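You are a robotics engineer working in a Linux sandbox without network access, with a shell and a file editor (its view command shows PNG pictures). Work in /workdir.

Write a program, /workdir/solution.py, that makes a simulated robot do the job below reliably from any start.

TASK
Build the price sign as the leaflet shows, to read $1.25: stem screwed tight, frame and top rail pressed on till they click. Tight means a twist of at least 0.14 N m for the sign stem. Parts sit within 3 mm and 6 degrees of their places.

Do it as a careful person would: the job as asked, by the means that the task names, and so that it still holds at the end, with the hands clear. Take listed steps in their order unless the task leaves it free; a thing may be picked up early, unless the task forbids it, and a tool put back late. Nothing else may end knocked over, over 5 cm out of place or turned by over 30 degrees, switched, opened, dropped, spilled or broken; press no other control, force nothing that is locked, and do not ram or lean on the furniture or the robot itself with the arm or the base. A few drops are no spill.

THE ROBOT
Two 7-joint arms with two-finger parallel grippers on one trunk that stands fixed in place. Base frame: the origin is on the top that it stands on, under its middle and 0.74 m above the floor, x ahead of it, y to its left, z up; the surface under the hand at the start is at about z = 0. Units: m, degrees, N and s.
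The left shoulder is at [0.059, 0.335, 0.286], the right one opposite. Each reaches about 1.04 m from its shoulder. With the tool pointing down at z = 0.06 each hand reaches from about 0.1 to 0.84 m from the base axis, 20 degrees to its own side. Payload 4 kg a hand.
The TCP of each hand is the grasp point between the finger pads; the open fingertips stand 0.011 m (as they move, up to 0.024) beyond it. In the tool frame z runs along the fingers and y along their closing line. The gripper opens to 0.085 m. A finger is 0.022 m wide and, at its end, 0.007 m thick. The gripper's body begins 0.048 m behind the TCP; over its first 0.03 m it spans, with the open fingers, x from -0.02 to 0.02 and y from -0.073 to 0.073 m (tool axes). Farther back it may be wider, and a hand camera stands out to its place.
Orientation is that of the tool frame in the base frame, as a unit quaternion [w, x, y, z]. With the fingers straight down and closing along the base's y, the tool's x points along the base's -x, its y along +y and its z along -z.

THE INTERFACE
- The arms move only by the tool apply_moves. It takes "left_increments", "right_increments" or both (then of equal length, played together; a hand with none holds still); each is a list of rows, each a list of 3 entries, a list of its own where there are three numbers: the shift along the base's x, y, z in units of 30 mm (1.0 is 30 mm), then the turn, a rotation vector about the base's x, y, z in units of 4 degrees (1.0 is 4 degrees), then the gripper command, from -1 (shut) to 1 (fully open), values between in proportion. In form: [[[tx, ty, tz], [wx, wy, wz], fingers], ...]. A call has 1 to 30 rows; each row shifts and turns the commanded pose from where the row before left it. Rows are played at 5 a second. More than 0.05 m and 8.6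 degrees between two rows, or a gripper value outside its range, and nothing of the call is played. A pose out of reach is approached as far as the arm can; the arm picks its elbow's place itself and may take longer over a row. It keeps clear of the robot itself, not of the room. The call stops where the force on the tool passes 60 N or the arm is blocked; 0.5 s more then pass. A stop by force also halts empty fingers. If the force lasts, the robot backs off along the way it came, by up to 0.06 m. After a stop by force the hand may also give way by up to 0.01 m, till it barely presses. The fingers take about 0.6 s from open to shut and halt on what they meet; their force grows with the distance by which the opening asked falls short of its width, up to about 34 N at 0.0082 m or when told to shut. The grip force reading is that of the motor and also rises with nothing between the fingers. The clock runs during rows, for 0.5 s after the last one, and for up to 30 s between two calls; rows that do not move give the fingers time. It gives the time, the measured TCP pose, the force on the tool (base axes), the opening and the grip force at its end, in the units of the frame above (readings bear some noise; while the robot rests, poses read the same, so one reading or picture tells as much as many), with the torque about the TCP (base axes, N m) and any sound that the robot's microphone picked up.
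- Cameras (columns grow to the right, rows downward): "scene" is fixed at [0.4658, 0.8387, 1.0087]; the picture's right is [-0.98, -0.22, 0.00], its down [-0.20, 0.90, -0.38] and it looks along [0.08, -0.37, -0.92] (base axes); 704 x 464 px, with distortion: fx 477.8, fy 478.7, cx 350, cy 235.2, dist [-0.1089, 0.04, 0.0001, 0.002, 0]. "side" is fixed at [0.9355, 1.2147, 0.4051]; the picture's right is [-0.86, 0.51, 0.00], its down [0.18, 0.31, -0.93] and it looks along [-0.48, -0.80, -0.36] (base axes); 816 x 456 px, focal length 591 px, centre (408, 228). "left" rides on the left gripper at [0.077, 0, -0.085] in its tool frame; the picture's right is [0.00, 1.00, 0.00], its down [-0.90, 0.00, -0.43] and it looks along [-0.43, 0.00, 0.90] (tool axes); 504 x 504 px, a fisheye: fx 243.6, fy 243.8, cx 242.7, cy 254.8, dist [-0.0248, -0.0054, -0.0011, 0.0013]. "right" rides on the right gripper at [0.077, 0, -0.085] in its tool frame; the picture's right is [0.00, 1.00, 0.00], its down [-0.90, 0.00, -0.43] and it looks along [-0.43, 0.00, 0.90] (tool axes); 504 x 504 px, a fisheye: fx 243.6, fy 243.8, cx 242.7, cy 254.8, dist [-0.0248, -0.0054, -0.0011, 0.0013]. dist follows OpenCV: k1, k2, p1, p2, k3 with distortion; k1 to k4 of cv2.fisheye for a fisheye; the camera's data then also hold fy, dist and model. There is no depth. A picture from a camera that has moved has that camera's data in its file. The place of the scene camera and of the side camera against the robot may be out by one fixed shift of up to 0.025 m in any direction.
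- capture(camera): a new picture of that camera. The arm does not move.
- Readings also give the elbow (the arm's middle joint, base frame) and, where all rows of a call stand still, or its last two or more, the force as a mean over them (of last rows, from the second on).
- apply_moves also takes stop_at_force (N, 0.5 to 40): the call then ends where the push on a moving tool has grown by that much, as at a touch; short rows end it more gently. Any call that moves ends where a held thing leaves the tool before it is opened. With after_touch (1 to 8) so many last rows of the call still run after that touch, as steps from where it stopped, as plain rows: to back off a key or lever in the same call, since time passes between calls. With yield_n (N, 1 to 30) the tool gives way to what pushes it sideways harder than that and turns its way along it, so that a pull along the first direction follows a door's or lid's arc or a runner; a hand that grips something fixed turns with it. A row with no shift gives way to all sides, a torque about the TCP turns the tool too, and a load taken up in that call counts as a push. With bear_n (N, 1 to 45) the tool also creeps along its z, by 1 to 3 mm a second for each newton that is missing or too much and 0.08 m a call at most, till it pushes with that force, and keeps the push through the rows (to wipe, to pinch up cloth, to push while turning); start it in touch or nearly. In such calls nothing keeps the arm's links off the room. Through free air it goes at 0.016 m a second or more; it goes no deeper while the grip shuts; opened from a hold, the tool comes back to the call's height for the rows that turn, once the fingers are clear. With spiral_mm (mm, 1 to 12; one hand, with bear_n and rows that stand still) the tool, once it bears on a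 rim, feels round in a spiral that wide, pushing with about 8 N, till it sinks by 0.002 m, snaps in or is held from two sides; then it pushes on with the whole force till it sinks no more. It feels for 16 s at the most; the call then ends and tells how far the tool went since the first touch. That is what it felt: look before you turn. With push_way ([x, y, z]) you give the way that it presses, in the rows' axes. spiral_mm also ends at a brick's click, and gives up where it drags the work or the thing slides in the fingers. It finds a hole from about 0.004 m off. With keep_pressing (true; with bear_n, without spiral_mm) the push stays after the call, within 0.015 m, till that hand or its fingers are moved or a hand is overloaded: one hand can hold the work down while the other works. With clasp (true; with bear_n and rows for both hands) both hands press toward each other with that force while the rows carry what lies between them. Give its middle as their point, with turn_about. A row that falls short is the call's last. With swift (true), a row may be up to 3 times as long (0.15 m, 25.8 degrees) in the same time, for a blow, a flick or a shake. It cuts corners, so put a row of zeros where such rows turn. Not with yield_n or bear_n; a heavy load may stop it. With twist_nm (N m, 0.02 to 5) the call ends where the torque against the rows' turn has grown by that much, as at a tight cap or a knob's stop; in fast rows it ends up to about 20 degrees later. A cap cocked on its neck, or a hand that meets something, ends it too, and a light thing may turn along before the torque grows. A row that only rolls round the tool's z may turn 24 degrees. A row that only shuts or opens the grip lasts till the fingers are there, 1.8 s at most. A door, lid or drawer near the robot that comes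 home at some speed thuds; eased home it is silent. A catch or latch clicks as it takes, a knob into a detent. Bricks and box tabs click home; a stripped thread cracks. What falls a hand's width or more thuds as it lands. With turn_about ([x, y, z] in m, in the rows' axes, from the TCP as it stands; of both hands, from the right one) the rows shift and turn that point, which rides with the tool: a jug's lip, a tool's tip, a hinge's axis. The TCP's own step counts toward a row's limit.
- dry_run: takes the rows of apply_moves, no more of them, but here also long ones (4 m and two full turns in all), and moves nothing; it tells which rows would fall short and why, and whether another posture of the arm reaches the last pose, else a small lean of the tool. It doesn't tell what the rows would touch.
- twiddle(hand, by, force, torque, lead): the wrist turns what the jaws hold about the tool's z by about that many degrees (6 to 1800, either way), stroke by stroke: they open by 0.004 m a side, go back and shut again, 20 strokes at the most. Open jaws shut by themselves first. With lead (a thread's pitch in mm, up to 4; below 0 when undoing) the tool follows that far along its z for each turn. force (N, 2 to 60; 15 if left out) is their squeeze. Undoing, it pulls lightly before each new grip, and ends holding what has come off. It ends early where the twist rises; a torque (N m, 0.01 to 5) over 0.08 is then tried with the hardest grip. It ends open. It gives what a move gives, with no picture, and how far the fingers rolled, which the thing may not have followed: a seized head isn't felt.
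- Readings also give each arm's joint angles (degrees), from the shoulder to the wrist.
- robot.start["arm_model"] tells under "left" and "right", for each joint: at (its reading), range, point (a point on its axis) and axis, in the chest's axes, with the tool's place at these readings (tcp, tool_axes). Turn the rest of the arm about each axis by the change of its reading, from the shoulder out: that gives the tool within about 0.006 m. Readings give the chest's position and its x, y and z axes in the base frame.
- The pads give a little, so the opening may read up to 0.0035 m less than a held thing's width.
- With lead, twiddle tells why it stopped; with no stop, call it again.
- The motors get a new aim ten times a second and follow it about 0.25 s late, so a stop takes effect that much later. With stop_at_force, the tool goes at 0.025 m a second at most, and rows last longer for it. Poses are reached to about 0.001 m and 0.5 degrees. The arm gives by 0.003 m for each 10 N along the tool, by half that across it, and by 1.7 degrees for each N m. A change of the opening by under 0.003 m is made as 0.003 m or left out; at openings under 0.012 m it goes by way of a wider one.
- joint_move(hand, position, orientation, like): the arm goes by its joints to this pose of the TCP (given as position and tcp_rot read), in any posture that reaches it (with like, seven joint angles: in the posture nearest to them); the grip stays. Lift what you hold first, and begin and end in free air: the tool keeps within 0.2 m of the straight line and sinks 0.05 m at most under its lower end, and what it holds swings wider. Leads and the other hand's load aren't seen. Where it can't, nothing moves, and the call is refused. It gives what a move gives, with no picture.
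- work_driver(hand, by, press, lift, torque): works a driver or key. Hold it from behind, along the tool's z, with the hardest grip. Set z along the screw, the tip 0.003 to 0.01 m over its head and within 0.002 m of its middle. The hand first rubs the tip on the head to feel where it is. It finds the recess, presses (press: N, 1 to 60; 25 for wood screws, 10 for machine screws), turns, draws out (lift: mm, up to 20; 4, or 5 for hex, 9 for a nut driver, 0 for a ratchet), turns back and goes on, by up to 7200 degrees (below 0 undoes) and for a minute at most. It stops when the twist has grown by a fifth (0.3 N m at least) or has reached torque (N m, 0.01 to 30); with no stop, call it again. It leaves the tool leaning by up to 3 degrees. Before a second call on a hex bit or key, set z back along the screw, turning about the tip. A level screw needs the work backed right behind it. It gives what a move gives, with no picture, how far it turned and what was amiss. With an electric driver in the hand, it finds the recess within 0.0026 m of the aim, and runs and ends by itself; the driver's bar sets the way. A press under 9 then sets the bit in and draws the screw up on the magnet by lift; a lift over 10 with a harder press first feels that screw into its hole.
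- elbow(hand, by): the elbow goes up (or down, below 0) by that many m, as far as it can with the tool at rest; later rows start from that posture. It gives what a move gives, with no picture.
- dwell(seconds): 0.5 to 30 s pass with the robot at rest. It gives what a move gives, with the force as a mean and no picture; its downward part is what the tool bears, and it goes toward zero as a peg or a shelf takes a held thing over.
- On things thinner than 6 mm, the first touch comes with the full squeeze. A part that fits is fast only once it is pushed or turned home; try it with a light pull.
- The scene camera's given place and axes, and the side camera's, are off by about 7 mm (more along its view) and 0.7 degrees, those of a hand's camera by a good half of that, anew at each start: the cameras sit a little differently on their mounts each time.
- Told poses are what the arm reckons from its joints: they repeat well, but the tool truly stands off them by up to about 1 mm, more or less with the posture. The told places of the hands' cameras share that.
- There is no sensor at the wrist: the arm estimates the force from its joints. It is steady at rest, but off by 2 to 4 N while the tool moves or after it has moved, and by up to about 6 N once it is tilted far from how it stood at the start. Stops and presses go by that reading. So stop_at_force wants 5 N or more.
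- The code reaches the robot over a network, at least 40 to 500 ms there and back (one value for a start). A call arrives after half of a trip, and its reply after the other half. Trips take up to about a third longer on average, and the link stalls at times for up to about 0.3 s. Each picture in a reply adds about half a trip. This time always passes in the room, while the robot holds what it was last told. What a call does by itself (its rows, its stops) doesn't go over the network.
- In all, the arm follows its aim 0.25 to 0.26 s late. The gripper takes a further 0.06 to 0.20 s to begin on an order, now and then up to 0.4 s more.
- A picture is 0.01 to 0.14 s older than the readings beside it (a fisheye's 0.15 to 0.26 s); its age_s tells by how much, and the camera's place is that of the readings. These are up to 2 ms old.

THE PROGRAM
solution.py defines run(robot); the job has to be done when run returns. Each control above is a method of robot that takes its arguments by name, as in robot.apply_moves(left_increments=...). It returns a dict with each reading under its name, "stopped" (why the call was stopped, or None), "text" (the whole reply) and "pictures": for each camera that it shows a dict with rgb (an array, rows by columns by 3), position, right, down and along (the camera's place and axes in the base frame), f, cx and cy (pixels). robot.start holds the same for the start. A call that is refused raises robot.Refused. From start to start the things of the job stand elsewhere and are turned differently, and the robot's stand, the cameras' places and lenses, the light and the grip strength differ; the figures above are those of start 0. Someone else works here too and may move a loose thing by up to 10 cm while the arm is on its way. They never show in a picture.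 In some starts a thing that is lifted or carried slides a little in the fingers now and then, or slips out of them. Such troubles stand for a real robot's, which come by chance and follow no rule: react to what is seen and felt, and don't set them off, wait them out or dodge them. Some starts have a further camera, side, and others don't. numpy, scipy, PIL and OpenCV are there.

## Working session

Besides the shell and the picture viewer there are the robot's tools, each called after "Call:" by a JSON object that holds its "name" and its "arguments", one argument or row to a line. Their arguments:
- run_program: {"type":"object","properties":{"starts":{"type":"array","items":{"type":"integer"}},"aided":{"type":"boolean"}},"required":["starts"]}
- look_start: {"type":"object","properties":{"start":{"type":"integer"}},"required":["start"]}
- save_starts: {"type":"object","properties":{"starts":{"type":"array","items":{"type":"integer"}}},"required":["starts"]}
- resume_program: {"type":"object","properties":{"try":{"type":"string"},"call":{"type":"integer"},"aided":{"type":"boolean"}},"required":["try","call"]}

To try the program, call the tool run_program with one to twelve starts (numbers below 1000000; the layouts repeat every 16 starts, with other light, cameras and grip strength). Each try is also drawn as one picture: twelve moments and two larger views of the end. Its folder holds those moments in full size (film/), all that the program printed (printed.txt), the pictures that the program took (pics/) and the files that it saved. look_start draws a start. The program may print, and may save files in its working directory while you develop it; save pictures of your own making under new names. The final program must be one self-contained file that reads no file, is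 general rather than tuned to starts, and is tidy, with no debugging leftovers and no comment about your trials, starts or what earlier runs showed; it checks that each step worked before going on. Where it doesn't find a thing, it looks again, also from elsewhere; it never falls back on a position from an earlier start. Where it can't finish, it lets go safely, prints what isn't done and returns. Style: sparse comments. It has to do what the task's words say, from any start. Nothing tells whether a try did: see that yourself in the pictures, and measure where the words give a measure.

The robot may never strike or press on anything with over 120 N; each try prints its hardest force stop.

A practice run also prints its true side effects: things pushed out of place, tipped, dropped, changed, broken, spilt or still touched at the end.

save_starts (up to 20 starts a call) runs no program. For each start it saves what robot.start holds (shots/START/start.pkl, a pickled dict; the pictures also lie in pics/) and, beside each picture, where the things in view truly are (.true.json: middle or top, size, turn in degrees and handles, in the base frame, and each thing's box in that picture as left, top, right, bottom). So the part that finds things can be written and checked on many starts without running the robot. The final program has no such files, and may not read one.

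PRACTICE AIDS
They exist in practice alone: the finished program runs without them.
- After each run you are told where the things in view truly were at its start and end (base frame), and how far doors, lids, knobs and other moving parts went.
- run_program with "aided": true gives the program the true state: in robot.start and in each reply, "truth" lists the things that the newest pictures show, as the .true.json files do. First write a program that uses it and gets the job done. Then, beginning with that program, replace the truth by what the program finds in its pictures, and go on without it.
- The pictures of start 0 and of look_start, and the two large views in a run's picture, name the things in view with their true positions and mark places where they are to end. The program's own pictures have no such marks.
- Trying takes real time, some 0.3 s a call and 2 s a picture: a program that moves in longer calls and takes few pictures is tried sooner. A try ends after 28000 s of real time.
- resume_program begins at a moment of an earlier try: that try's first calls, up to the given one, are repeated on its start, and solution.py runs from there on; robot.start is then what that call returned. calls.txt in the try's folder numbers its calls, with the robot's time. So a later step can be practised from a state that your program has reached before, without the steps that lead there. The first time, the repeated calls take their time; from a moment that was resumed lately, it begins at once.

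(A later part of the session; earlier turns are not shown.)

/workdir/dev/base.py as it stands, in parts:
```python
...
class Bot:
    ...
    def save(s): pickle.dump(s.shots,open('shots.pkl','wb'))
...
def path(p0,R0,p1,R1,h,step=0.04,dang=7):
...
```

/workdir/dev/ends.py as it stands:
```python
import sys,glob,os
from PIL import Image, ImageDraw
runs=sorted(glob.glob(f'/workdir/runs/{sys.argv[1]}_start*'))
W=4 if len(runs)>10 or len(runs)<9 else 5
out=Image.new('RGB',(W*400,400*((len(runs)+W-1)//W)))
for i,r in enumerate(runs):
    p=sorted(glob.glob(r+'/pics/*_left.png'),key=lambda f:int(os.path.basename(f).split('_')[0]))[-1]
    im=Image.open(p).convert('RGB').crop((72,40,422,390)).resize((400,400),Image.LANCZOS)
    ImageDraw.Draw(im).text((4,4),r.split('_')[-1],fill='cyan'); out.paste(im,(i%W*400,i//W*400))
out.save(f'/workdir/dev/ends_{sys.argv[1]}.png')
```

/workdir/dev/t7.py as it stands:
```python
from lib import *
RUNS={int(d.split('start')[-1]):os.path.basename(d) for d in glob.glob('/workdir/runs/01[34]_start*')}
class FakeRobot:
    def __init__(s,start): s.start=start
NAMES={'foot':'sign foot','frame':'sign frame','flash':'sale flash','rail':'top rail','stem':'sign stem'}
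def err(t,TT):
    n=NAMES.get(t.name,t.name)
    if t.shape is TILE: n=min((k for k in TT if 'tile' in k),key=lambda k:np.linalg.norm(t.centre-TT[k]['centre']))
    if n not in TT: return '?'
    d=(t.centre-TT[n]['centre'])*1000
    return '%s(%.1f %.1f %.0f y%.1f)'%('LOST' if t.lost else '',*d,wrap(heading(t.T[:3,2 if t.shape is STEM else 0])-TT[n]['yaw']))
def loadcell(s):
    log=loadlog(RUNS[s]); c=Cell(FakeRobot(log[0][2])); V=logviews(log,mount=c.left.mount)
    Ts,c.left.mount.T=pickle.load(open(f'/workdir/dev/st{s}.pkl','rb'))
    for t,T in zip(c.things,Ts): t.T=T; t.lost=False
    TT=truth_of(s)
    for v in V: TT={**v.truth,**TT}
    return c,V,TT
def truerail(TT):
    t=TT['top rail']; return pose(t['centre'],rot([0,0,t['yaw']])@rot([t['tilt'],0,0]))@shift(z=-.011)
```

Call:
{"name": "run_program", "arguments": {
  "starts": [800,801,802,803,804,805,806,807,808,809,810,811]
}}

```text
start 800: the program ran to its end; ended at 862 s after 359 calls; force stops 0; side effects: none; picture: runs/038_start800/film.png
truly, at the start (base frame, m): sign foot middle [0.603, 0.432, 0.016], turned 150.0 degrees; sale flash middle [0.745, 0.639, 0.044], turned -129.0 degrees; dollar tile middle [0.444, 0.249, 0.038], turned -137.0 degrees; numeral one tile middle [0.544, 0.247, 0.038], turned -137.0 degrees; numeral two tile middle [0.492, 0.198, 0.038], turned -137.0 degrees; numeral five tile middle [0.449, 0.349, 0.038], turned -137.0 degrees; sign stem middle [0.471, 0.576, 0.012], turned 78.0 degrees; sign frame middle [0.778, 0.56, 0.059], turned -129.0 degrees; top rail middle [0.633, 0.716, 0.008], turned -96.0 degrees; numeral nine tile middle [0.396, 0.3, 0.038], turned -137.0 degrees; numeral seven tile middle [0.497, 0.298, 0.038], turned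 -137.0 degrees; numeral block middle [0.47, 0.273, 0.01], turned -137.0 degrees; orange t-shirt middle [0.089, 0.135, 0.035], its own corners (two of the hem, then the upper outer ends) [[0.007, 0.193, 0.002], [0.052, 0.114, 0.001], [0.088, 0.036, 0.001], [0.12, 0.222, 0.001]], the middle of its top edge [0.185, 0.094, 0.01], 22% lying open
truly, at the end (base frame, m): sign foot middle [0.604, 0.436, 0.016], turned 149.0 degrees; sale flash middle [0.604, 0.436, 0.22], turned -135.0 degrees; dollar tile middle [0.652, 0.484, 0.136], turned -134.0 degrees; numeral one tile middle [0.62, 0.453, 0.136], turned -135.0 degrees; numeral two tile middle [0.588, 0.421, 0.136], turned -135.0 degrees; numeral five tile middle [0.556, 0.387, 0.136], turned -135.0 degrees; sign stem middle [0.604, 0.436, 0.056], turned 112.0 degrees; sign frame middle [0.604, 0.436, 0.129], turned -135.0 degrees; top rail middle [0.604, 0.436, 0.185], turned 46.0 degrees; orange t-shirt middle [0.089, 0.135, 0.035], its own corners (two of the hem, then the upper outer ends) [[0.007, 0.193, 0.002], [0.052, 0.114, 0.001], [0.088, 0.036, 0.001], [0.12, 0.222, 0.001]], the middle of its top edge [0.185, 0.094, 0.01], 22% lying open; numeral nine tile middle [0.396, 0.3, 0.038], turned -137.0 degrees; numeral seven tile middle [0.496, 0.299, 0.038], turned -137.0 degrees; numeral block middle [0.47, 0.274, 0.01], turned -137.0 degrees
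The sign is built.

start 801: the program ran to its end; ended at 1235 s after 506 calls; force stops 0; side effects: none; picture: runs/038_start801/film.png
truly, at the start (base frame, m): sign foot middle [0.619, 0.431, 0.016], turned -151.0 degrees; sale flash middle [0.791, 0.645, 0.044], turned -145.0 degrees; dollar tile middle [0.399, 0.307, 0.038], turned -143.0 degrees; numeral one tile middle [0.498, 0.294, 0.038], turned -143.0 degrees; numeral two tile middle [0.441, 0.251, 0.038], turned -143.0 degrees; numeral five tile middle [0.415, 0.406, 0.038], turned -143.0 degrees; sign stem middle [0.696, 0.687, 0.012], turned 74.0 degrees; sign frame middle [0.802, 0.561, 0.059], turned -145.0 degrees; top rail middle [0.586, 0.705, 0.008], turned 25.0 degrees; numeral nine tile middle [0.357, 0.363, 0.038], turned -143.0 degrees; numeral seven tile middle [0.456, 0.35, 0.038], turned -143.0 degrees; numeral block middle [0.428, 0.328, 0.01], turned -143.0 degrees; orange t-shirt middle [0.089, 0.135, 0.035], its own corners (two of the hem, then the upper outer ends) [[0.007, 0.193, 0.002], [0.052, 0.114, 0.001], [0.088, 0.036, 0.001], [0.12, 0.222, 0.001]], the middle of its top edge [0.185, 0.094, 0.01], 22% lying open
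truly, at the end (base frame, m): sign foot middle [0.619, 0.431, 0.016], turned -151.0 degrees; sale flash middle [0.618, 0.431, 0.22], turned -136.0 degrees; dollar tile middle [0.666, 0.478, 0.136], turned -136.0 degrees; numeral one tile middle [0.634, 0.446, 0.136], turned -135.0 degrees; numeral two tile middle [0.603, 0.415, 0.136], turned -135.0 degrees; numeral five tile middle [0.57, 0.383, 0.136], turned -136.0 degrees; sign stem middle [0.619, 0.431, 0.056], turned 95.0 degrees; sign frame middle [0.619, 0.431, 0.129], turned -135.0 degrees; top rail middle [0.619, 0.431, 0.185], turned 45.0 degrees; numeral nine tile middle [0.356, 0.364, 0.038], turned -143.0 degrees; numeral seven tile middle [0.456, 0.35, 0.038], turned -143.0 degrees; orange t-shirt middle [0.089, 0.135, 0.035], its own corners (two of the hem, then the upper outer ends) [[0.007, 0.193, 0.002], [0.052, 0.114, 0.001], [0.088, 0.036, 0.001], [0.12, 0.222, 0.001]], the middle of its top edge [0.185, 0.094, 0.01], 22% lying open; numeral block middle [0.427, 0.329, 0.01], turned -143.0 degrees
Trouble: the stem is not where it was seen
Trouble: the frame slipped out of the fingers
Trouble: the fingers missed the frame
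Trouble: the fingers missed the frame
Trouble: the fingers missed the frame
The sign is built.

start 802: the program ran to its end; ended at 1012 s after 400 calls; force stops 0; side effects: none; picture: runs/038_start802/film.png
truly, at the start (base frame, m): sign foot middle [0.449, 0.556, 0.016], turned 43.0 degrees; sale flash middle [0.754, 0.598, 0.044], turned -131.0 degrees; dollar tile middle [0.399, 0.304, 0.038], turned -137.0 degrees; numeral one tile middle [0.5, 0.303, 0.038], turned -137.0 degrees; numeral two tile middle [0.447, 0.254, 0.038], turned -137.0 degrees; numeral five tile middle [0.404, 0.405, 0.038], turned -137.0 degrees; sign stem middle [0.592, 0.644, 0.012], turned -117.0 degrees; sign frame middle [0.784, 0.518, 0.059], turned -131.0 degrees; top rail middle [0.58, 0.401, 0.008], turned -3.0 degrees; numeral seven tile middle [0.452, 0.354, 0.038], turned -137.0 degrees; numeral nine tile middle [0.351, 0.355, 0.038], turned -137.0 degrees; orange t-shirt middle [0.089, 0.135, 0.035], its own corners (two of the hem, then the upper outer ends) [[0.007, 0.193, 0.002], [0.052, 0.114, 0.001], [0.088, 0.036, 0.001], [0.12, 0.222, 0.001]], the middle of its top edge [0.185, 0.094, 0.01], 22% lying open; numeral block middle [0.426, 0.329, 0.01], turned -137.0 degrees
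truly, at the end (base frame, m): sign foot middle [0.449, 0.556, 0.016], turned 43.0 degrees; sale flash middle [0.449, 0.556, 0.22], turned -135.0 degrees; dollar tile middle [0.496, 0.604, 0.136], turned -135.0 degrees; numeral one tile middle [0.464, 0.572, 0.136], turned -135.0 degrees; numeral two tile middle [0.433, 0.541, 0.136], turned -135.0 degrees; numeral five tile middle [0.4, 0.508, 0.136], turned -135.0 degrees; sign stem middle [0.449, 0.556, 0.056], turned 140.0 degrees; sign frame middle [0.449, 0.556, 0.129], turned -135.0 degrees; top rail middle [0.449, 0.556, 0.185], turned 45.0 degrees; numeral nine tile middle [0.352, 0.355, 0.038], turned -137.0 degrees; numeral seven tile middle [0.452, 0.354, 0.038], turned -136.0 degrees; orange t-shirt middle [0.089, 0.135, 0.035], its own corners (two of the hem, then the upper outer ends) [[0.007, 0.193, 0.002], [0.052, 0.114, 0.001], [0.088, 0.036, 0.001], [0.12, 0.222, 0.001]], the middle of its top edge [0.185, 0.094, 0.01], 22% lying open; numeral block middle [0.426, 0.329, 0.01], turned -137.0 degrees
Trouble: the flash slipped out of the fingers
The sign is built.

start 803: the program ran to its end; ended at 1188 s after 494 calls; force stops 0; side effects: none; picture: runs/038_start803/film.png
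truly, at the start (base frame, m): sign foot middle [0.559, 0.481, 0.016], turned -34.0 degrees; sale flash middle [0.762, 0.647, 0.044], turned -159.0 degrees; dollar tile middle [0.405, 0.277, 0.038], turned -130.0 degrees; numeral one tile middle [0.505, 0.287, 0.038], turned -130.0 degrees; numeral two tile middle [0.458, 0.232, 0.038], turned -130.0 degrees; numeral five tile middle [0.398, 0.377, 0.038], turned -130.0 degrees; sign stem middle [0.584, 0.313, 0.012], turned -53.0 degrees; sign frame middle [0.752, 0.562, 0.059], turned -159.0 degrees; top rail middle [0.599, 0.687, 0.008], turned 35.0 degrees; numeral seven tile middle [0.452, 0.332, 0.038], turned -130.0 degrees; numeral nine tile middle [0.352, 0.323, 0.038], turned -130.0 degrees; numeral block middle [0.428, 0.305, 0.01], turned -130.0 degrees; orange t-shirt middle [0.089, 0.135, 0.035], its own corners (two of the hem, then the upper outer ends) [[0.007, 0.193, 0.002], [0.052, 0.114, 0.001], [0.088, 0.036, 0.001], [0.12, 0.222, 0.001]], the middle of its top edge [0.185, 0.094, 0.01], 22% lying open; fitting block middle [0.737, 0.599, 0.01], turned -159.0 degrees
truly, at the end (base frame, m): sign foot middle [0.556, 0.486, 0.016], turned -39.0 degrees; sale flash middle [0.557, 0.486, 0.22], turned -135.0 degrees; dollar tile middle [0.604, 0.534, 0.136], turned -135.0 degrees; numeral one tile middle [0.573, 0.502, 0.136], turned -135.0 degrees; numeral two tile middle [0.541, 0.469, 0.136], turned -135.0 degrees; numeral five tile middle [0.508, 0.438, 0.136], turned -135.0 degrees; sign stem middle [0.556, 0.485, 0.056], turned 97.0 degrees; sign frame middle [0.556, 0.485, 0.129], turned -135.0 degrees; top rail middle [0.557, 0.485, 0.185], turned 45.0 degrees; orange t-shirt middle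 [0.089, 0.135, 0.035], its own corners (two of the hem, then the upper outer ends) [[0.007, 0.193, 0.002], [0.052, 0.114, 0.001], [0.088, 0.036, 0.001], [0.12, 0.222, 0.001]], the middle of its top edge [0.185, 0.094, 0.01], 22% lying open; numeral seven tile middle [0.452, 0.332, 0.038], turned -130.0 degrees; numeral nine tile middle [0.352, 0.323, 0.038], turned -130.0 degrees; numeral block middle [0.428, 0.305, 0.01], turned -130.0 degrees
Trouble: the tile $ slipped out of the fingers
Trouble: the rail slipped out of the fingers
Trouble: the rail slipped out of the fingers
The sign is built.

start 804: the program ran to its end; ended at 788 s after 347 calls; force stops 0; side effects: none; picture: runs/038_start804/film.png
truly, at the start (base frame, m): sign foot middle [0.494, 0.513, 0.016], turned -47.0 degrees; sale flash middle [0.785, 0.638, 0.044], turned -139.0 degrees; dollar tile middle [0.445, 0.284, 0.038], turned -143.0 degrees; numeral one tile middle [0.544, 0.271, 0.038], turned -143.0 degrees; numeral two tile middle [0.487, 0.228, 0.038], turned -143.0 degrees; numeral five tile middle [0.46, 0.383, 0.038], turned -143.0 degrees; sign stem middle [0.664, 0.458, 0.012], turned -80.0 degrees; sign frame middle [0.804, 0.555, 0.059], turned -139.0 degrees; top rail middle [0.636, 0.678, 0.008], turned -92.0 degrees; numeral nine tile middle [0.403, 0.34, 0.038], turned -143.0 degrees; numeral seven tile middle [0.502, 0.327, 0.038], turned -143.0 degrees; numeral block middle [0.473, 0.305, 0.01], turned -143.0 degrees; orange t-shirt middle [0.089, 0.135, 0.035], its own corners (two of the hem, then the upper outer ends) [[0.007, 0.193, 0.002], [0.052, 0.114, 0.001], [0.088, 0.036, 0.001], [0.12, 0.222, 0.001]], the middle of its top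 edge [0.185, 0.094, 0.01], 22% lying open; leaflet middle [0.708, 0.224, 0.133], turned -133.0 degrees
truly, at the end (base frame, m): sign foot middle [0.491, 0.512, 0.016], turned -50.0 degrees; sale flash middle [0.491, 0.512, 0.22], turned -135.0 degrees; dollar tile middle [0.537, 0.56, 0.136], turned -135.0 degrees; numeral one tile middle [0.506, 0.527, 0.136], turned -135.0 degrees; numeral two tile middle [0.475, 0.496, 0.136], turned -135.0 degrees; numeral five tile middle [0.442, 0.464, 0.136], turned -135.0 degrees; sign stem middle [0.491, 0.512, 0.056], turned 123.0 degrees; sign frame middle [0.491, 0.512, 0.129], turned -135.0 degrees; top rail middle [0.491, 0.512, 0.185], turned 45.0 degrees; numeral nine tile middle [0.403, 0.34, 0.038], turned -143.0 degrees; orange t-shirt middle [0.089, 0.135, 0.035], its own corners (two of the hem, then the upper outer ends) [[0.007, 0.193, 0.002], [0.052, 0.114, 0.001], [0.088, 0.036, 0.001], [0.12, 0.222, 0.001]], the middle of its top edge [0.185, 0.094, 0.01], 22% lying open; numeral seven tile middle [0.502, 0.327, 0.038], turned -143.0 degrees; numeral block middle [0.473, 0.305, 0.01], turned -143.0 degrees
The sign is built.

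start 805: the program ran to its end; ended at 809 s after 358 calls; force stops 0; side effects: none; picture: runs/038_start805/film.png
truly, at the start (base frame, m): sign foot middle [0.59, 0.445, 0.016], turned -64.0 degrees; sale flash middle [0.78, 0.645, 0.044], turned -159.0 degrees; dollar tile middle [0.364, 0.362, 0.038], turned -150.0 degrees; numeral one tile middle [0.461, 0.337, 0.038], turned -150.0 degrees; numeral two tile middle [0.398, 0.301, 0.038], turned -150.0 degrees; numeral five tile middle [0.391, 0.459, 0.038], turned -150.0 degrees; sign stem middle [0.505, 0.266, 0.012], turned -112.0 degrees; sign frame middle [0.769, 0.561, 0.059], turned -159.0 degrees; top rail middle [0.567, 0.65, 0.008], turned -107.0 degrees; numeral seven tile middle [0.426, 0.398, 0.038], turned -150.0 degrees; numeral nine tile middle [0.329, 0.423, 0.038], turned -150.0 degrees; numeral block middle [0.395, 0.38, 0.01], turned -150.0 degrees; orange t-shirt middle [0.089, 0.135, 0.035], its own corners (two of the hem, then the upper outer ends) [[0.007, 0.193, 0.002], [0.052, 0.114, 0.001], [0.088, 0.036, 0.001], [0.12, 0.222, 0.001]], the middle of its top edge [0.185, 0.094, 0.01], 22% lying open
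truly, at the end (base frame, m): sign foot middle [0.59, 0.445, 0.016], turned -64.0 degrees; sale flash middle [0.59, 0.445, 0.22], turned -135.0 degrees; dollar tile middle [0.637, 0.493, 0.136], turned -135.0 degrees; numeral one tile middle [0.606, 0.461, 0.136], turned -135.0 degrees; numeral two tile middle [0.574, 0.429, 0.136], turned -135.0 degrees; numeral five tile middle [0.542, 0.397, 0.136], turned -134.0 degrees; sign stem middle [0.59, 0.445, 0.056], turned -103.0 degrees; sign frame middle [0.59, 0.445, 0.129], turned -135.0 degrees; top rail middle [0.59, 0.445, 0.185], turned 45.0 degrees; numeral nine tile middle [0.329, 0.422, 0.038], turned -151.0 degrees; numeral seven tile middle [0.425, 0.397, 0.038], turned -151.0 degrees; numeral block middle [0.394, 0.379, 0.01], turned -151.0 degrees; orange t-shirt middle [0.089, 0.135, 0.035], its own corners (two of the hem, then the upper outer ends) [[0.007, 0.193, 0.002], [0.052, 0.114, 0.001], [0.088, 0.036, 0.001], [0.12, 0.222, 0.001]], the middle of its top edge [0.185, 0.094, 0.01], 22% lying open
Trouble: the rail slipped out of the fingers
The sign is built.

start 806: the program ran to its end; ended at 748 s after 345 calls; force stops 0; side effects: none; picture: runs/038_start806/film.png
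truly, at the start (base frame, m): sign foot middle [0.612, 0.441, 0.016], turned -47.0 degrees; sale flash middle [0.772, 0.636, 0.044], turned -154.0 degrees; dollar tile middle [0.363, 0.379, 0.038], turned -135.0 degrees; numeral one tile middle [0.463, 0.381, 0.038], turned -135.0 degrees; numeral two tile middle [0.413, 0.33, 0.038], turned -135.0 degrees; numeral five tile middle [0.364, 0.479, 0.038], turned -135.0 degrees; sign stem middle [0.508, 0.582, 0.012], turned -5.0 degrees; sign frame middle [0.769, 0.551, 0.059], turned -154.0 degrees; top rail middle [0.622, 0.726, 0.008], turned -122.0 degrees; numeral seven tile middle [0.414, 0.43, 0.038], turned -135.0 degrees; numeral nine tile middle [0.313, 0.428, 0.038], turned -135.0 degrees; numeral block middle [0.388, 0.405, 0.01], turned -135.0 degrees; orange t-shirt middle [0.089, 0.135, 0.035], its own corners (two of the hem, then the upper outer ends) [[0.007, 0.193, 0.002], [0.052, 0.114, 0.001], [0.088, 0.036, 0.001], [0.12, 0.222, 0.001]], the middle of its top edge [0.185, 0.094, 0.01], 22% lying open; fitting block middle [0.751, 0.587, 0.01], turned -154.0 degrees
truly, at the end (base frame, m): sign foot middle [0.61, 0.447, 0.016], turned -48.0 degrees; sale flash middle [0.61, 0.446, 0.22], turned -135.0 degrees; dollar tile middle [0.657, 0.495, 0.136], turned -135.0 degrees; numeral one tile middle [0.626, 0.462, 0.136], turned -135.0 degrees; numeral two tile middle [0.594, 0.431, 0.136], turned -135.0 degrees; numeral five tile middle [0.562, 0.398, 0.136], turned -135.0 degrees; sign stem middle [0.61, 0.447, 0.056], turned 111.0 degrees; sign frame middle [0.61, 0.447, 0.129], turned -135.0 degrees; top rail middle [0.61, 0.447, 0.185], turned 45.0 degrees; numeral seven tile middle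 [0.414, 0.43, 0.038], turned -135.0 degrees; numeral nine tile middle [0.313, 0.428, 0.038], turned -135.0 degrees; numeral block middle [0.389, 0.404, 0.01], turned -135.0 degrees; orange t-shirt middle [0.089, 0.135, 0.035], its own corners (two of the hem, then the upper outer ends) [[0.007, 0.193, 0.002], [0.052, 0.114, 0.001], [0.088, 0.036, 0.001], [0.12, 0.222, 0.001]], the middle of its top edge [0.185, 0.094, 0.01], 22% lying open
The sign is built.

start 807: the program ran to its end; ended at 803 s after 359 calls; force stops 0; side effects: none; picture: runs/038_start807/film.png
truly, at the start (base frame, m): sign foot middle [0.478, 0.561, 0.016], turned -74.0 degrees; sale flash middle [0.685, 0.57, 0.044], turned -123.0 degrees; dollar tile middle [0.394, 0.327, 0.038], turned -159.0 degrees; numeral one tile middle [0.486, 0.287, 0.038], turned -159.0 degrees; numeral two tile middle [0.419, 0.261, 0.038], turned -159.0 degrees; numeral five tile middle [0.436, 0.418, 0.038], turned -159.0 degrees; sign stem middle [0.627, 0.365, 0.012], turned 147.0 degrees; sign frame middle [0.727, 0.496, 0.059], turned -123.0 degrees; top rail middle [0.671, 0.729, 0.008], turned -165.0 degrees; numeral nine tile middle [0.369, 0.392, 0.038], turned -159.0 degrees; numeral seven tile middle [0.461, 0.352, 0.038], turned -159.0 degrees; numeral block middle [0.428, 0.34, 0.01], turned -159.0 degrees; orange t-shirt middle [0.089, 0.135, 0.035], its own corners (two of the hem, then the upper outer ends) [[0.007, 0.193, 0.002], [0.052, 0.114, 0.001], [0.088, 0.036, 0.001], [0.12, 0.222, 0.001]], the middle of its top edge [0.185, 0.094, 0.01], 22% lying open; fitting block middle [0.693, 0.517, 0.01], turned -123.0 degrees
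truly, at the end (base frame, m): sign foot middle [0.478, 0.561, 0.016], turned -74.0 degrees; sale flash middle [0.478, 0.561, 0.22], turned -135.0 degrees; dollar tile middle [0.525, 0.608, 0.136], turned -135.0 degrees; numeral one tile middle [0.493, 0.577, 0.136], turned -135.0 degrees; numeral two tile middle [0.462, 0.546, 0.136], turned -135.0 degrees; numeral five tile middle [0.43, 0.513, 0.136], turned -135.0 degrees; sign stem middle [0.478, 0.561, 0.056], turned 146.0 degrees; sign frame middle [0.478, 0.561, 0.129], turned -135.0 degrees; top rail middle [0.478, 0.561, 0.185], turned 45.0 degrees; numeral nine tile middle [0.369, 0.392, 0.038], turned -159.0 degrees; numeral seven tile middle [0.461, 0.353, 0.038], turned -159.0 degrees; orange t-shirt middle [0.089, 0.135, 0.035], its own corners (two of the hem, then the upper outer ends) [[0.007, 0.193, 0.002], [0.052, 0.114, 0.001], [0.088, 0.036, 0.001], [0.12, 0.222, 0.001]], the middle of its top edge [0.185, 0.094, 0.01], 22% lying open; numeral block middle [0.428, 0.34, 0.01], turned -159.0 degrees; fitting block middle [0.693, 0.517, 0.01], turned -123.0 degrees
The sign is built.

start 808: the program ran to its end; ended at 724 s after 344 calls; force stops 0; side effects: none; picture: runs/038_start808/film.png
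truly, at the start (base frame, m): sign foot middle [0.496, 0.518, 0.016], turned -33.0 degrees; sale flash middle [0.711, 0.632, 0.044], turned -126.0 degrees; dollar tile middle [0.359, 0.357, 0.038], turned -132.0 degrees; numeral one tile middle [0.459, 0.365, 0.038], turned -132.0 degrees; numeral two tile middle [0.411, 0.311, 0.038], turned -132.0 degrees; numeral five tile middle [0.354, 0.458, 0.038], turned -132.0 degrees; sign stem middle [0.591, 0.69, 0.012], turned -131.0 degrees; sign frame middle [0.749, 0.556, 0.059], turned -126.0 degrees; top rail middle [0.66, 0.674, 0.011], turned -135.0 degrees; numeral seven tile middle [0.406, 0.411, 0.038], turned -132.0 degrees; numeral nine tile middle [0.306, 0.404, 0.038], turned -132.0 degrees; numeral block middle [0.383, 0.384, 0.01], turned -132.0 degrees; fitting block middle [0.716, 0.579, 0.01], turned -126.0 degrees; orange t-shirt middle [0.089, 0.135, 0.035], its own corners (two of the hem, then the upper outer ends) [[0.007, 0.193, 0.002], [0.052, 0.114, 0.001], [0.088, 0.036, 0.001], [0.12, 0.222, 0.001]], the middle of its top edge [0.185, 0.094, 0.01], 22% lying open; leaflet middle [0.716, 0.276, 0.133], turned -142.0 degrees
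truly, at the end (base frame, m): sign foot middle [0.496, 0.519, 0.016], turned -34.0 degrees; sale flash middle [0.497, 0.519, 0.22], turned -135.0 degrees; dollar tile middle [0.544, 0.566, 0.136], turned -135.0 degrees; numeral one tile middle [0.512, 0.535, 0.136], turned -135.0 degrees; numeral two tile middle [0.48, 0.503, 0.136], turned -135.0 degrees; numeral five tile middle [0.448, 0.471, 0.136], turned -135.0 degrees; sign stem middle [0.496, 0.519, 0.056], turned 124.0 degrees; sign frame middle [0.496, 0.519, 0.129], turned -135.0 degrees; top rail middle [0.496, 0.519, 0.185], turned -135.0 degrees; numeral seven tile middle [0.406, 0.411, 0.038], turned -132.0 degrees; numeral nine tile middle [0.306, 0.404, 0.038], turned -132.0 degrees; numeral block middle [0.383, 0.384, 0.01], turned -132.0 degrees; orange t-shirt middle [0.089, 0.135, 0.035], its own corners (two of the hem, then the upper outer ends) [[0.007, 0.193, 0.002], [0.052, 0.114, 0.001], [0.088, 0.036, 0.001], [0.12, 0.222, 0.001]], the middle of its top edge [0.185, 0.094, 0.01], 22% lying open; fitting block middle [0.717, 0.578, 0.01], turned -126.0 degrees
The sign is built.

start 809: the program ran to its end; ended at 734 s after 343 calls; force stops 0; side effects: none; picture: runs/038_start809/film.png
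truly, at the start (base frame, m): sign foot middle [0.505, 0.572, 0.016], turned -149.0 degrees; sale flash middle [0.791, 0.641, 0.044], turned -128.0 degrees; dollar tile middle [0.395, 0.344, 0.038], turned -143.0 degrees; numeral one tile middle [0.495, 0.33, 0.038], turned -143.0 degrees; numeral two tile middle [0.437, 0.287, 0.038], turned -143.0 degrees; numeral five tile middle [0.411, 0.443, 0.038], turned -143.0 degrees; sign stem middle [0.594, 0.48, 0.012], turned -13.0 degrees; sign frame middle [0.825, 0.563, 0.059], turned -128.0 degrees; top rail middle [0.659, 0.693, 0.008], turned -166.0 degrees; numeral seven tile middle [0.453, 0.387, 0.038], turned -143.0 degrees; numeral nine tile middle [0.353, 0.4, 0.038], turned -143.0 degrees; numeral block middle [0.424, 0.365, 0.01], turned -143.0 degrees; orange t-shirt middle [0.089, 0.135, 0.035], its own corners (two of the hem, then the upper outer ends) [[0.007, 0.193, 0.002], [0.052, 0.114, 0.001], [0.088, 0.036, 0.001], [0.12, 0.222, 0.001]], the middle of its top edge [0.185, 0.094, 0.01], 22% lying open; fitting block middle [0.794, 0.588, 0.01], turned -128.0 degrees
truly, at the end (base frame, m): sign foot middle [0.505, 0.573, 0.016], turned -151.0 degrees; sale flash middle [0.505, 0.573, 0.22], turned -135.0 degrees; dollar tile middle [0.552, 0.621, 0.136], turned -135.0 degrees; numeral one tile middle [0.521, 0.589, 0.136], turned -135.0 degrees; numeral two tile middle [0.49, 0.557, 0.136], turned -135.0 degrees; numeral five tile middle [0.457, 0.524, 0.136], turned -135.0 degrees; sign stem middle [0.505, 0.573, 0.056], turned 138.0 degrees; sign frame middle [0.505, 0.573, 0.129], turned -135.0 degrees; top rail middle [0.505, 0.573, 0.185], turned 45.0 degrees; numeral nine tile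 middle [0.353, 0.4, 0.038], turned -143.0 degrees; numeral seven tile middle [0.453, 0.387, 0.038], turned -143.0 degrees; numeral block middle [0.424, 0.365, 0.01], turned -143.0 degrees; orange t-shirt middle [0.089, 0.135, 0.035], its own corners (two of the hem, then the upper outer ends) [[0.007, 0.193, 0.002], [0.052, 0.114, 0.001], [0.088, 0.036, 0.001], [0.12, 0.222, 0.001]], the middle of its top edge [0.185, 0.094, 0.01], 22% lying open
The sign is built.

start 810: the program ran to its end; ended at 858 s after 372 calls; force stops 0; side effects: none; picture: runs/038_start810/film.png
truly, at the start (base frame, m): sign foot middle [0.493, 0.545, 0.016], turned 15.0 degrees; sale flash middle [0.74, 0.677, 0.044], turned -128.0 degrees; dollar tile middle [0.392, 0.316, 0.038], turned -140.0 degrees; numeral one tile middle [0.492, 0.308, 0.038], turned -140.0 degrees; numeral two tile middle [0.437, 0.262, 0.038], turned -140.0 degrees; numeral five tile middle [0.403, 0.416, 0.038], turned -140.0 degrees; sign stem middle [0.601, 0.41, 0.012], turned 90.0 degrees; sign frame middle [0.775, 0.599, 0.059], turned -128.0 degrees; top rail middle [0.633, 0.734, 0.008], turned -109.0 degrees; numeral nine tile middle [0.347, 0.37, 0.038], turned -140.0 degrees; numeral seven tile middle [0.447, 0.362, 0.038], turned -140.0 degrees; numeral block middle [0.42, 0.339, 0.01], turned -140.0 degrees; orange t-shirt middle [0.089, 0.135, 0.035], its own corners (two of the hem, then the upper outer ends) [[0.007, 0.193, 0.002], [0.052, 0.114, 0.001], [0.088, 0.036, 0.001], [0.12, 0.222, 0.001]], the middle of its top edge [0.185, 0.094, 0.01], 22% lying open
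truly, at the end (base frame, m): sign foot middle [0.493, 0.545, 0.016], turned 12.0 degrees; sale flash middle [0.493, 0.545, 0.22], turned -135.0 degrees; dollar tile middle [0.54, 0.593, 0.136], turned -135.0 degrees; numeral one tile middle [0.51, 0.561, 0.136], turned -135.0 degrees; numeral two tile middle [0.477, 0.529, 0.136], turned -135.0 degrees; numeral five tile middle [0.445, 0.498, 0.136], turned -135.0 degrees; sign stem middle [0.493, 0.545, 0.056], turned 122.0 degrees; sign frame middle [0.493, 0.545, 0.129], turned -135.0 degrees; top rail middle [0.493, 0.545, 0.185], turned 45.0 degrees; numeral nine tile middle [0.347, 0.37, 0.038], turned -140.0 degrees; numeral seven tile middle [0.447, 0.362, 0.038], turned -140.0 degrees; orange t-shirt middle [0.089, 0.135, 0.035], its own corners (two of the hem, then the upper outer ends) [[0.007, 0.193, 0.002], [0.052, 0.114, 0.001], [0.088, 0.036, 0.001], [0.12, 0.222, 0.001]], the middle of its top edge [0.185, 0.094, 0.01], 22% lying open; numeral block middle [0.42, 0.339, 0.01], turned -140.0 degrees
Trouble: the stem is not tight
The sign is built.

start 811: the program ran to its end; ended at 812 s after 375 calls; force stops 0; side effects: none; picture: runs/038_start811/film.png
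truly, at the start (base frame, m): sign foot middle [0.607, 0.432, 0.016], turned -158.0 degrees; sale flash middle [0.78, 0.625, 0.044], turned -131.0 degrees; dollar tile middle [0.366, 0.355, 0.038], turned -141.0 degrees; numeral one tile middle [0.466, 0.346, 0.038], turned -141.0 degrees; numeral two tile middle [0.41, 0.3, 0.038], turned -141.0 degrees; numeral five tile middle [0.378, 0.455, 0.038], turned -141.0 degrees; sign stem middle [0.488, 0.597, 0.012], turned -109.0 degrees; sign frame middle [0.81, 0.545, 0.059], turned -131.0 degrees; top rail middle [0.66, 0.73, 0.008], turned -173.0 degrees; numeral seven tile middle [0.422, 0.4, 0.038], turned -141.0 degrees; numeral nine tile middle [0.322, 0.41, 0.038], turned -141.0 degrees; numeral block middle [0.394, 0.378, 0.01], turned -141.0 degrees; orange t-shirt middle [0.089, 0.135, 0.035], its own corners (two of the hem, then the upper outer ends) [[0.007, 0.193, 0.002], [0.052, 0.114, 0.001], [0.088, 0.036, 0.001], [0.12, 0.222, 0.001]], the middle of its top edge [0.184, 0.094, 0.01], 22% lying open
truly, at the end (base frame, m): sign foot middle [0.607, 0.432, 0.016], turned -158.0 degrees; sale flash middle [0.607, 0.432, 0.22], turned -135.0 degrees; dollar tile middle [0.655, 0.48, 0.136], turned -135.0 degrees; numeral one tile middle [0.623, 0.448, 0.136], turned -136.0 degrees; numeral two tile middle [0.591, 0.417, 0.136], turned -135.0 degrees; numeral five tile middle [0.558, 0.384, 0.136], turned -136.0 degrees; sign stem middle [0.607, 0.432, 0.056], turned 103.0 degrees; sign frame middle [0.607, 0.432, 0.129], turned -135.0 degrees; top rail middle [0.607, 0.432, 0.185], turned 45.0 degrees; numeral nine tile middle [0.322, 0.41, 0.038], turned -141.0 degrees; numeral seven tile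 middle [0.422, 0.4, 0.038], turned -141.0 degrees; numeral block middle [0.394, 0.378, 0.01], turned -141.0 degrees; orange t-shirt middle [0.089, 0.135, 0.035], its own corners (two of the hem, then the upper outer ends) [[0.007, 0.193, 0.002], [0.052, 0.114, 0.001], [0.088, 0.036, 0.001], [0.12, 0.222, 0.001]], the middle of its top edge [0.184, 0.094, 0.01], 22% lying open
Trouble: the fingers missed the stem
The sign is built.
```

```bash
cd /workdir && cp solution.py dev/solution_final038.py && python dev/ends.py 038 && ls runs/038_start801 runs/038_start801/film && cat runs/038_start801/printed.txt
```

```text
runs/038_start801:
calls.txt
film
film.png
pics
printed.txt
solution.py

runs/038_start801/film:
00_0s.png
01_26s.png
02_94s.png
03_133s.png
04_177s.png
05_221s.png
06_411s.png
07_515s.png
08_641s.png
09_790s.png
10_1086s.png
11_1235s.png
Trouble: the stem is not where it was seen
Trouble: the frame slipped out of the fingers
Trouble: the fingers missed the frame
Trouble: the fingers missed the frame
Trouble: the fingers missed the frame
The sign is built.
```

View /workdir/dev/ends_038.png

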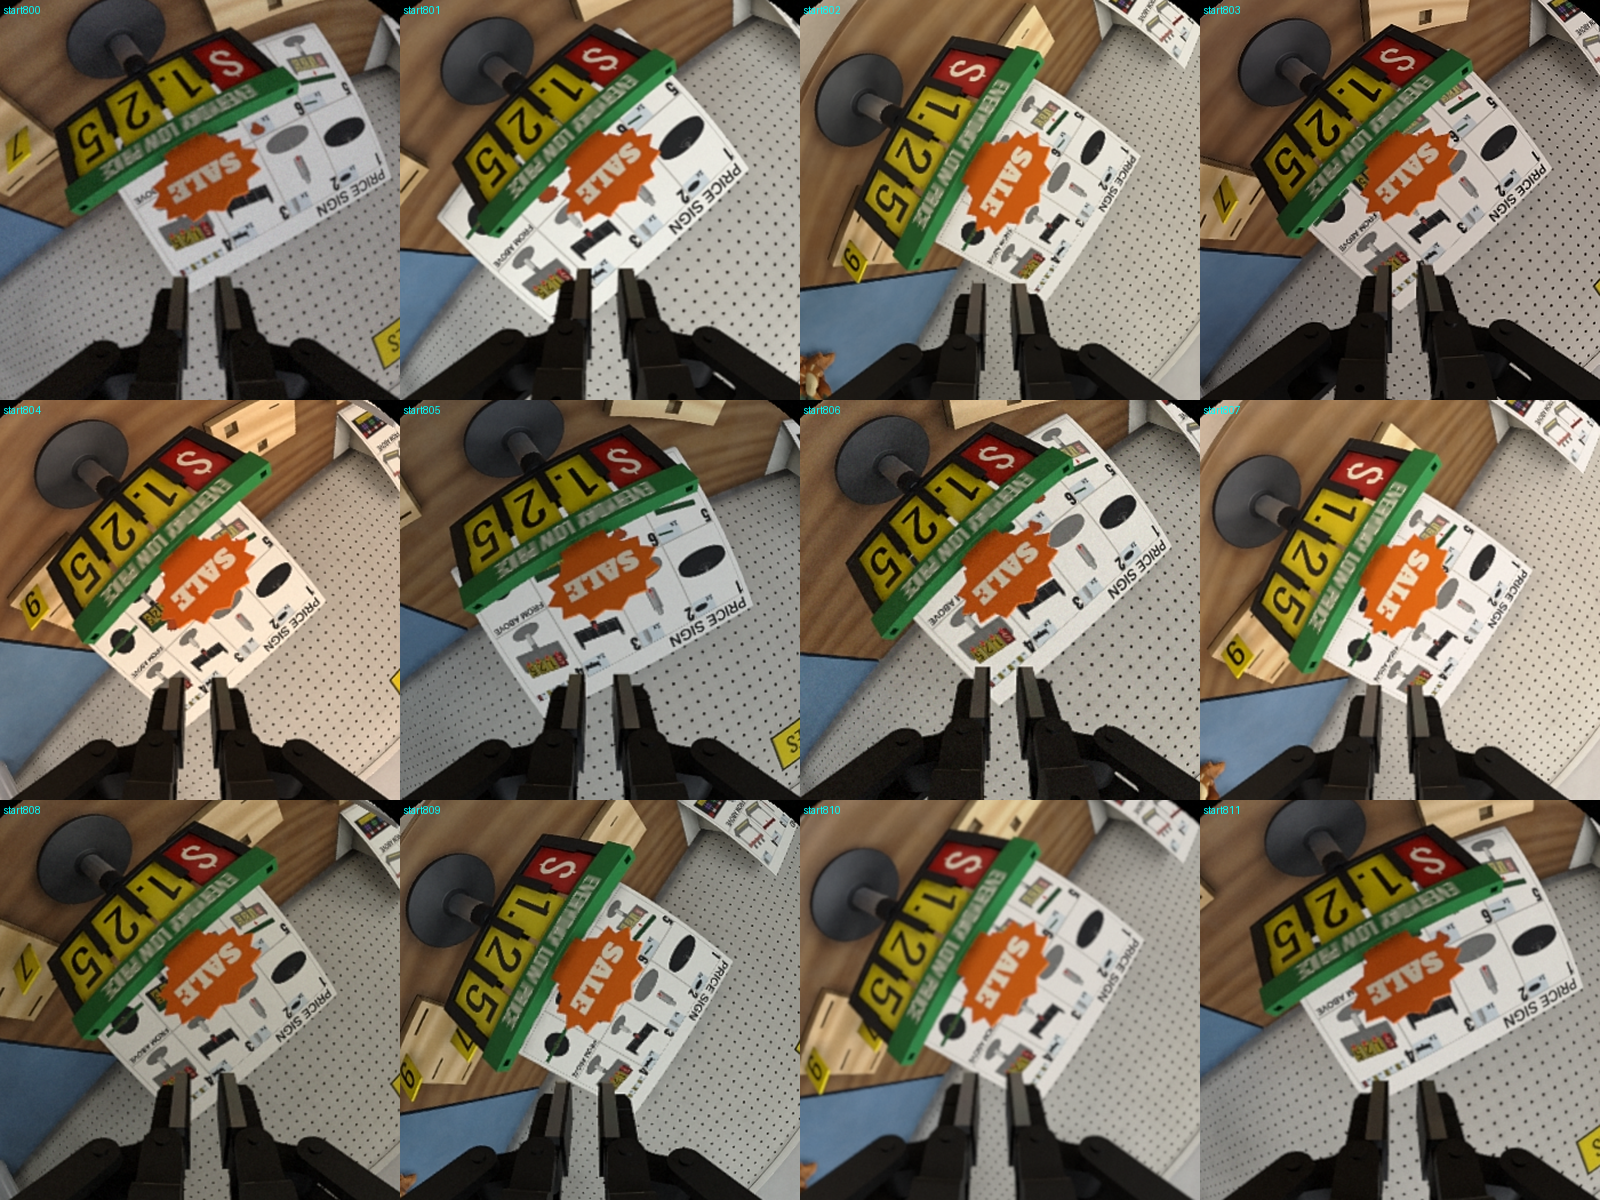

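```bash
cd /workdir && sed -n 95,215p runs/038_start801/calls.txt | cut -c1-170; ls runs/038_start801/pics | tr '\n' ' ' | cut -c1-1500; cat dev/t41.py
```

```text
95 240.3 s capture
96 242.0 s apply_moves
97 247.8 s apply_moves
98 248.1 s capture
99 249.6 s apply_moves
100 253.5 s apply_moves
101 302.2 s twiddle
102 366.6 s twiddle
103 378.0 s twiddle
104 379.8 s elbow
105 384.3 s apply_moves
106 385.7 s apply_moves
107 389.2 s apply_moves
108 390.4 s apply_moves
109 391.7 s apply_moves
110 394.0 s apply_moves
111 398.2 s apply_moves
112 398.5 s capture
113 400.5 s apply_moves
114 403.9 s apply_moves
115 404.2 s capture
116 405.6 s apply_moves
117 409.5 s apply_moves
118 410.9 s apply_moves
119 413.2 s apply_moves
120 414.9 s apply_moves
121 421.1 s apply_moves
122 422.8 s apply_moves
123 423.1 s capture
124 427.6 s apply_moves
125 427.9 s capture
126 431.7 s apply_moves
127 432.1 s capture
128 435.3 s apply_moves
129 435.6 s capture
130 439.1 s apply_moves
131 439.4 s capture
132 451.2 s apply_moves
133 451.6 s capture
134 456.3 s apply_moves
135 456.6 s capture
136 459.8 s apply_moves
137 460.1 s capture
138 463.6 s apply_moves
139 464.0 s capture
140 472.2 s apply_moves
141 476.9 s apply_moves
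142 477.2 s capture
143 478.7 s apply_moves
144 482.5 s apply_moves
145 484.0 s apply_moves
146 485.2 s apply_moves
147 487.4 s apply_moves
148 488.5 s apply_moves
149 493.8 s apply_moves
150 494.1 s capture
151 497.9 s apply_moves
152 498.2 s capture
153 501.9 s apply_moves
154 502.2 s capture
155 505.2 s apply_moves
156 505.6 s capture
157 508.6 s apply_moves
158 508.9 s capture
159 515.1 s apply_moves
160 515.5 s capture
161 520.1 s apply_moves
162 520.5 s capture
163 523.5 s apply_moves
164 523.9 s capture
165 526.6 s apply_moves
166 526.9 s capture
167 532.7 s apply_moves
168 536.4 s apply_moves
169 536.7 s capture
170 538.2 s apply_moves
171 542.1 s apply_moves
172 543.3 s apply_moves
173 544.6 s apply_moves
174 546.8 s apply_moves
175 550.8 s apply_moves
176 551.2 s capture
177 556.5 s apply_moves
178 557.0 s capture
179 560.0 s apply_moves
180 560.4 s capture
181 563.0 s apply_moves
182 563.3 s capture
183 569.3 s apply_moves
184 573.0 s apply_moves
185 573.3 s capture
186 574.9 s apply_moves
187 578.8 s apply_moves
188 580.0 s apply_moves
189 581.3 s apply_moves
190 583.5 s apply_moves
191 588.8 s apply_moves
192 589.1 s capture
193 592.1 s apply_moves
194 592.5 s capture
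195 596.3 s apply_moves
196 596.6 s capture
197 599.7 s apply_moves
198 600.0 s capture
199 603.5 s apply_moves
200 606.9 s apply_moves
201 613.6 s joint_move
202 617.1 s apply_moves
203 617.5 s capture
204 623.3 s apply_moves
205 623.6 s capture
206 628.3 s apply_moves
207 628.7 s capture
208 631.8 s apply_moves
209 632.1 s capture
210 634.7 s apply_moves
211 635.1 s capture
212 641.0 s apply_moves
213 643.3 s apply_moves
214 643.6 s capture
215 645.0 s apply_moves
000_left.json 000_left.png 000_right.json 000_right.png 000_scene.json 000_scene.png 000_side.json 000_side.png 009_left.json 009_left.png 012_left.json 012_left.png 014_left.json 014_left.png 017_left.json 017_left.png 019_left.json 019_left.png 022_left.json 022_left.png 025_left.json 025_left.png 027_left.json 027_left.png 031_left.json 031_left.png 034_left.json 034_left.png 036_left.json 036_left.png 039_left.json 039_left.png 041_left.json 041_left.png 044_left.json 044_left.png 046_left.json 046_left.png 050_left.json 050_left.png 069_left.json 069_left.png 074_left.json 074_left.png 078_left.json 078_left.png 096_right.json 096_right.png 097_left.json 097_left.png 100_right.json 100_right.png 101_left.json 101_left.png 107_left.json 107_left.png 118_left.json 118_left.png 122_left.json 122_left.png 139_left.json 139_left.png 142_left.json 142_left.png 151_left.json 151_left.png 153_left.json 153_left.png 155_left.json 155_left.png 158_left.json 158_left.png 160_left.json 160_left.png 162_left.json 162_left.png 164_left.json 164_left.png 167_left.json 167_left.png 169_left.json 169_left.png 172_left.json 172_left.png 181_left.json 181_left.png 183_left.json 183_left.png 185_left.json 185_left.png 187_left.json 187_left.png 189_left.json 189_left.png 192_left.json 192_left.png 194_left.json 194_left.png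 196_left.json 196_left.png 198_left.json 198_left.png 201_left.json 201_left.png 209_left.json 209_left.png 211_left.json 211_left.png 213_left.json 213_left.png 215_lef
"""offline look at unrecorded runs"""
from lib import *
import lib
from PIL import Image
from t7 import FakeRobot
START=pickle.load(open(sorted(glob.glob('/workdir/shots/*/start.pkl'))[0],'rb'))
def pic(run,n,cam='left'):
    d=json.load(open(f'/workdir/runs/{run}/pics/{n:03d}_{cam}.json')); d['rgb']=np.array(Image.open(f'/workdir/runs/{run}/pics/{n:03d}_{cam}.png').convert('RGB')); return d
def numbers(run): return sorted(int(os.path.basename(f)[:3]) for f in glob.glob(f'/workdir/runs/{run}/pics/*_left.png'))
def cell(run,yaw=-135):
    f=f'/tmp/cell_{run}.pkl'; j=Assembly(FakeRobot(START))
    if not os.path.exists(f):
        n=lib.note; lib.note=lambda *a:None
        j.study([View(pic(run,k),.085,j.left.mount) for k in numbers(run)[1:6]]); lib.note=n
        pickle.dump(([t.T for t in j.things],j.left.mount.T,j.left.mount.gain),open(f,'wb'))
    Ts,j.left.mount.T,j.left.mount.gain=pickle.load(open(f,'rb')); j.surveys=1; j.calibrated=True
    for t,T in zip(j.things,Ts): t.T,t.lost=T,False
    j.stem.set_in(j.foot,STEM_HOME); j.frame.set_in(j.foot,inv(j.foot.T)@pose(j.foot.T[:3,3])@turn(z=yaw)@FRAME_HOME); j.rail.set_in(j.frame,RAIL_HOME)
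    return j
def tiles_in(j,places):
    for p,h in zip(places,TILE_HOMES): min(j.tiles,key=lambda t:np.linalg.norm(t.centre[:2]-p)).set_in(j.frame,h)
CASES={'026_start113':([(.399,.307),(.498,.294),(.441,.251),(.415,.406)],(.749,.676,.013),460),
       '026_start112':([(.444,.249),(.544,.247),(.492,.198),(.449,.349)],(.745,.639,.044),355)}
def case(run):
    P,c,n=CASES[run]; j=cell(run); tiles_in(j,P); j.flash.lose(); return j,np.array(c),[k for k in numbers(run) if k>=n]
if __name__=='__main__':
    rows=[]
    for run in CASES:
        j,c,N=case(run); V=[View(pic(run,k),.003,j.left.mount) for k in N[:5]]
        rows.append(np.hstack([zoomv(v,c,26,(320,280),g=1) for v in V]))
        rows.append(np.hstack([zoomv(v,c,26,(320,280),g=1,img=np.dstack([v.mask('orange')*255]*3)) for v in V]))
        print(run,N[:5],j.left.mount.gain); j.locate(j.flash,V); print(j.flash.centre*1000,c*1000)
    cv2.imwrite('/tmp/a.png',np.vstack(rows))
```

View /workdir/runs/038_start801/film.png

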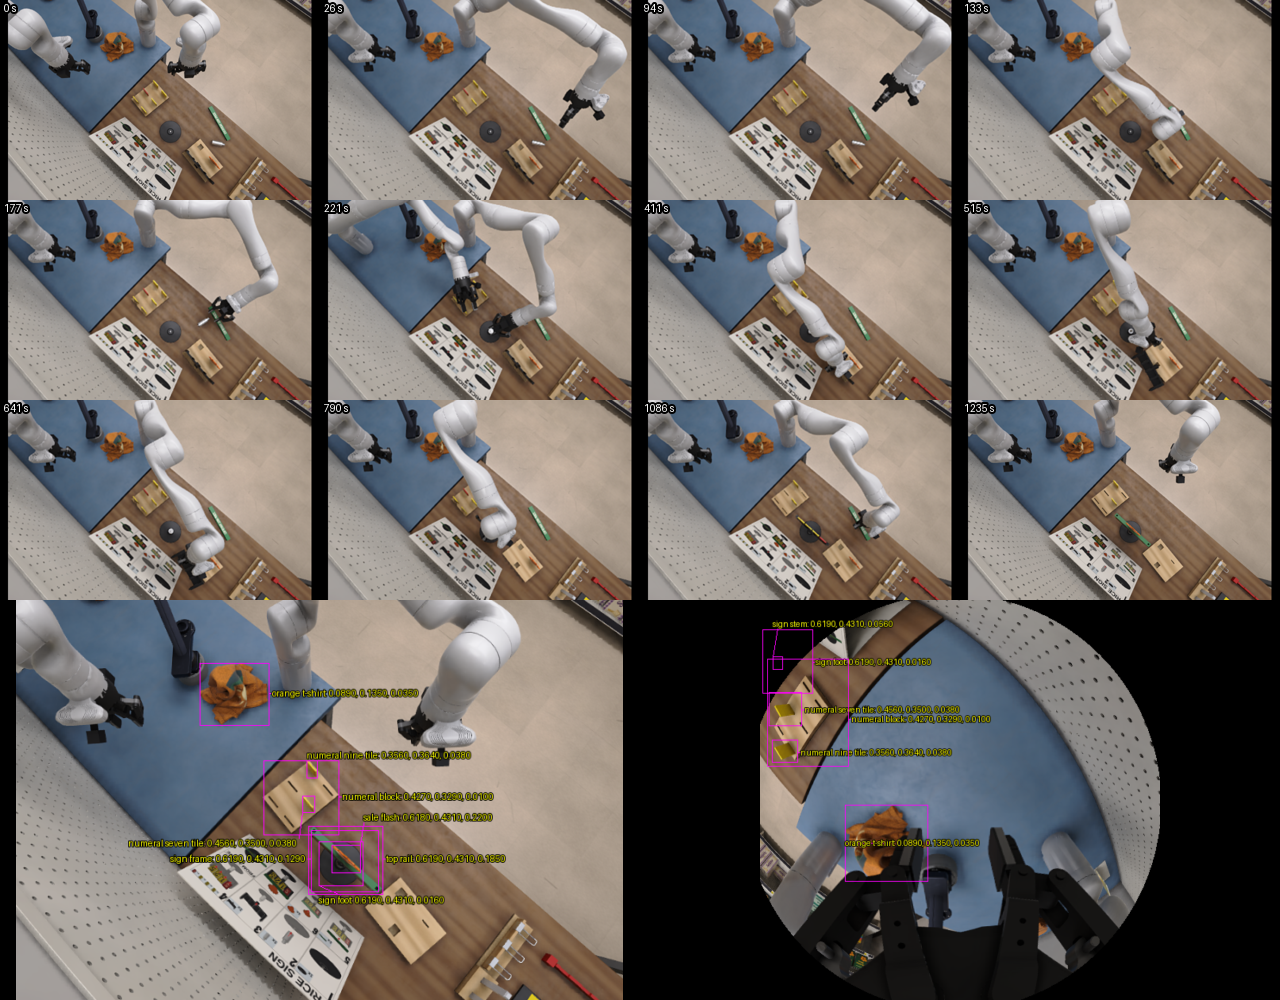

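```bash
cd /workdir && ls runs/038_start801/pics/*_left.png | xargs -n1 basename | cut -c1-3 | tr '\n' ' '; python - <<'E'
from PIL import Image, ImageDraw
import glob,os
N=sorted(int(os.path.basename(f)[:3]) for f in glob.glob('runs/038_start801/pics/*_left.png'))
sel=[n for n in N if 164<=n<=270][:24]
W=336
im=Image.new('RGB',(W*6,W*4))
for i,n in enumerate(sel):
    p=Image.open(f'runs/038_start801/pics/{n:03d}_left.png').convert('RGB').resize((W,W)); ImageDraw.Draw(p).text((4,4),str(n),fill='cyan'); im.paste(p,(i%6*W,i//6*W))
im.save('dev/m801.png')
E
```

```text
000 009 012 014 017 019 022 025 027 031 034 036 039 041 044 046 050 069 074 078 097 101 107 118 122 139 142 151 153 155 158 160 162 164 167 169 172 181 183 185 187 189 192 194 196 198 201 209 211 213 215 219 226 228 230 232 238 240 242 244 246 250 277 295 300 305 314 326 328 331 344 348 353 362 364 368 380 384 389 399 401 404 415 420 424 432 434 437 449 453 457 465 467 469 472 485 489 494 503 507 517 519 522 533 537 543 552 
```

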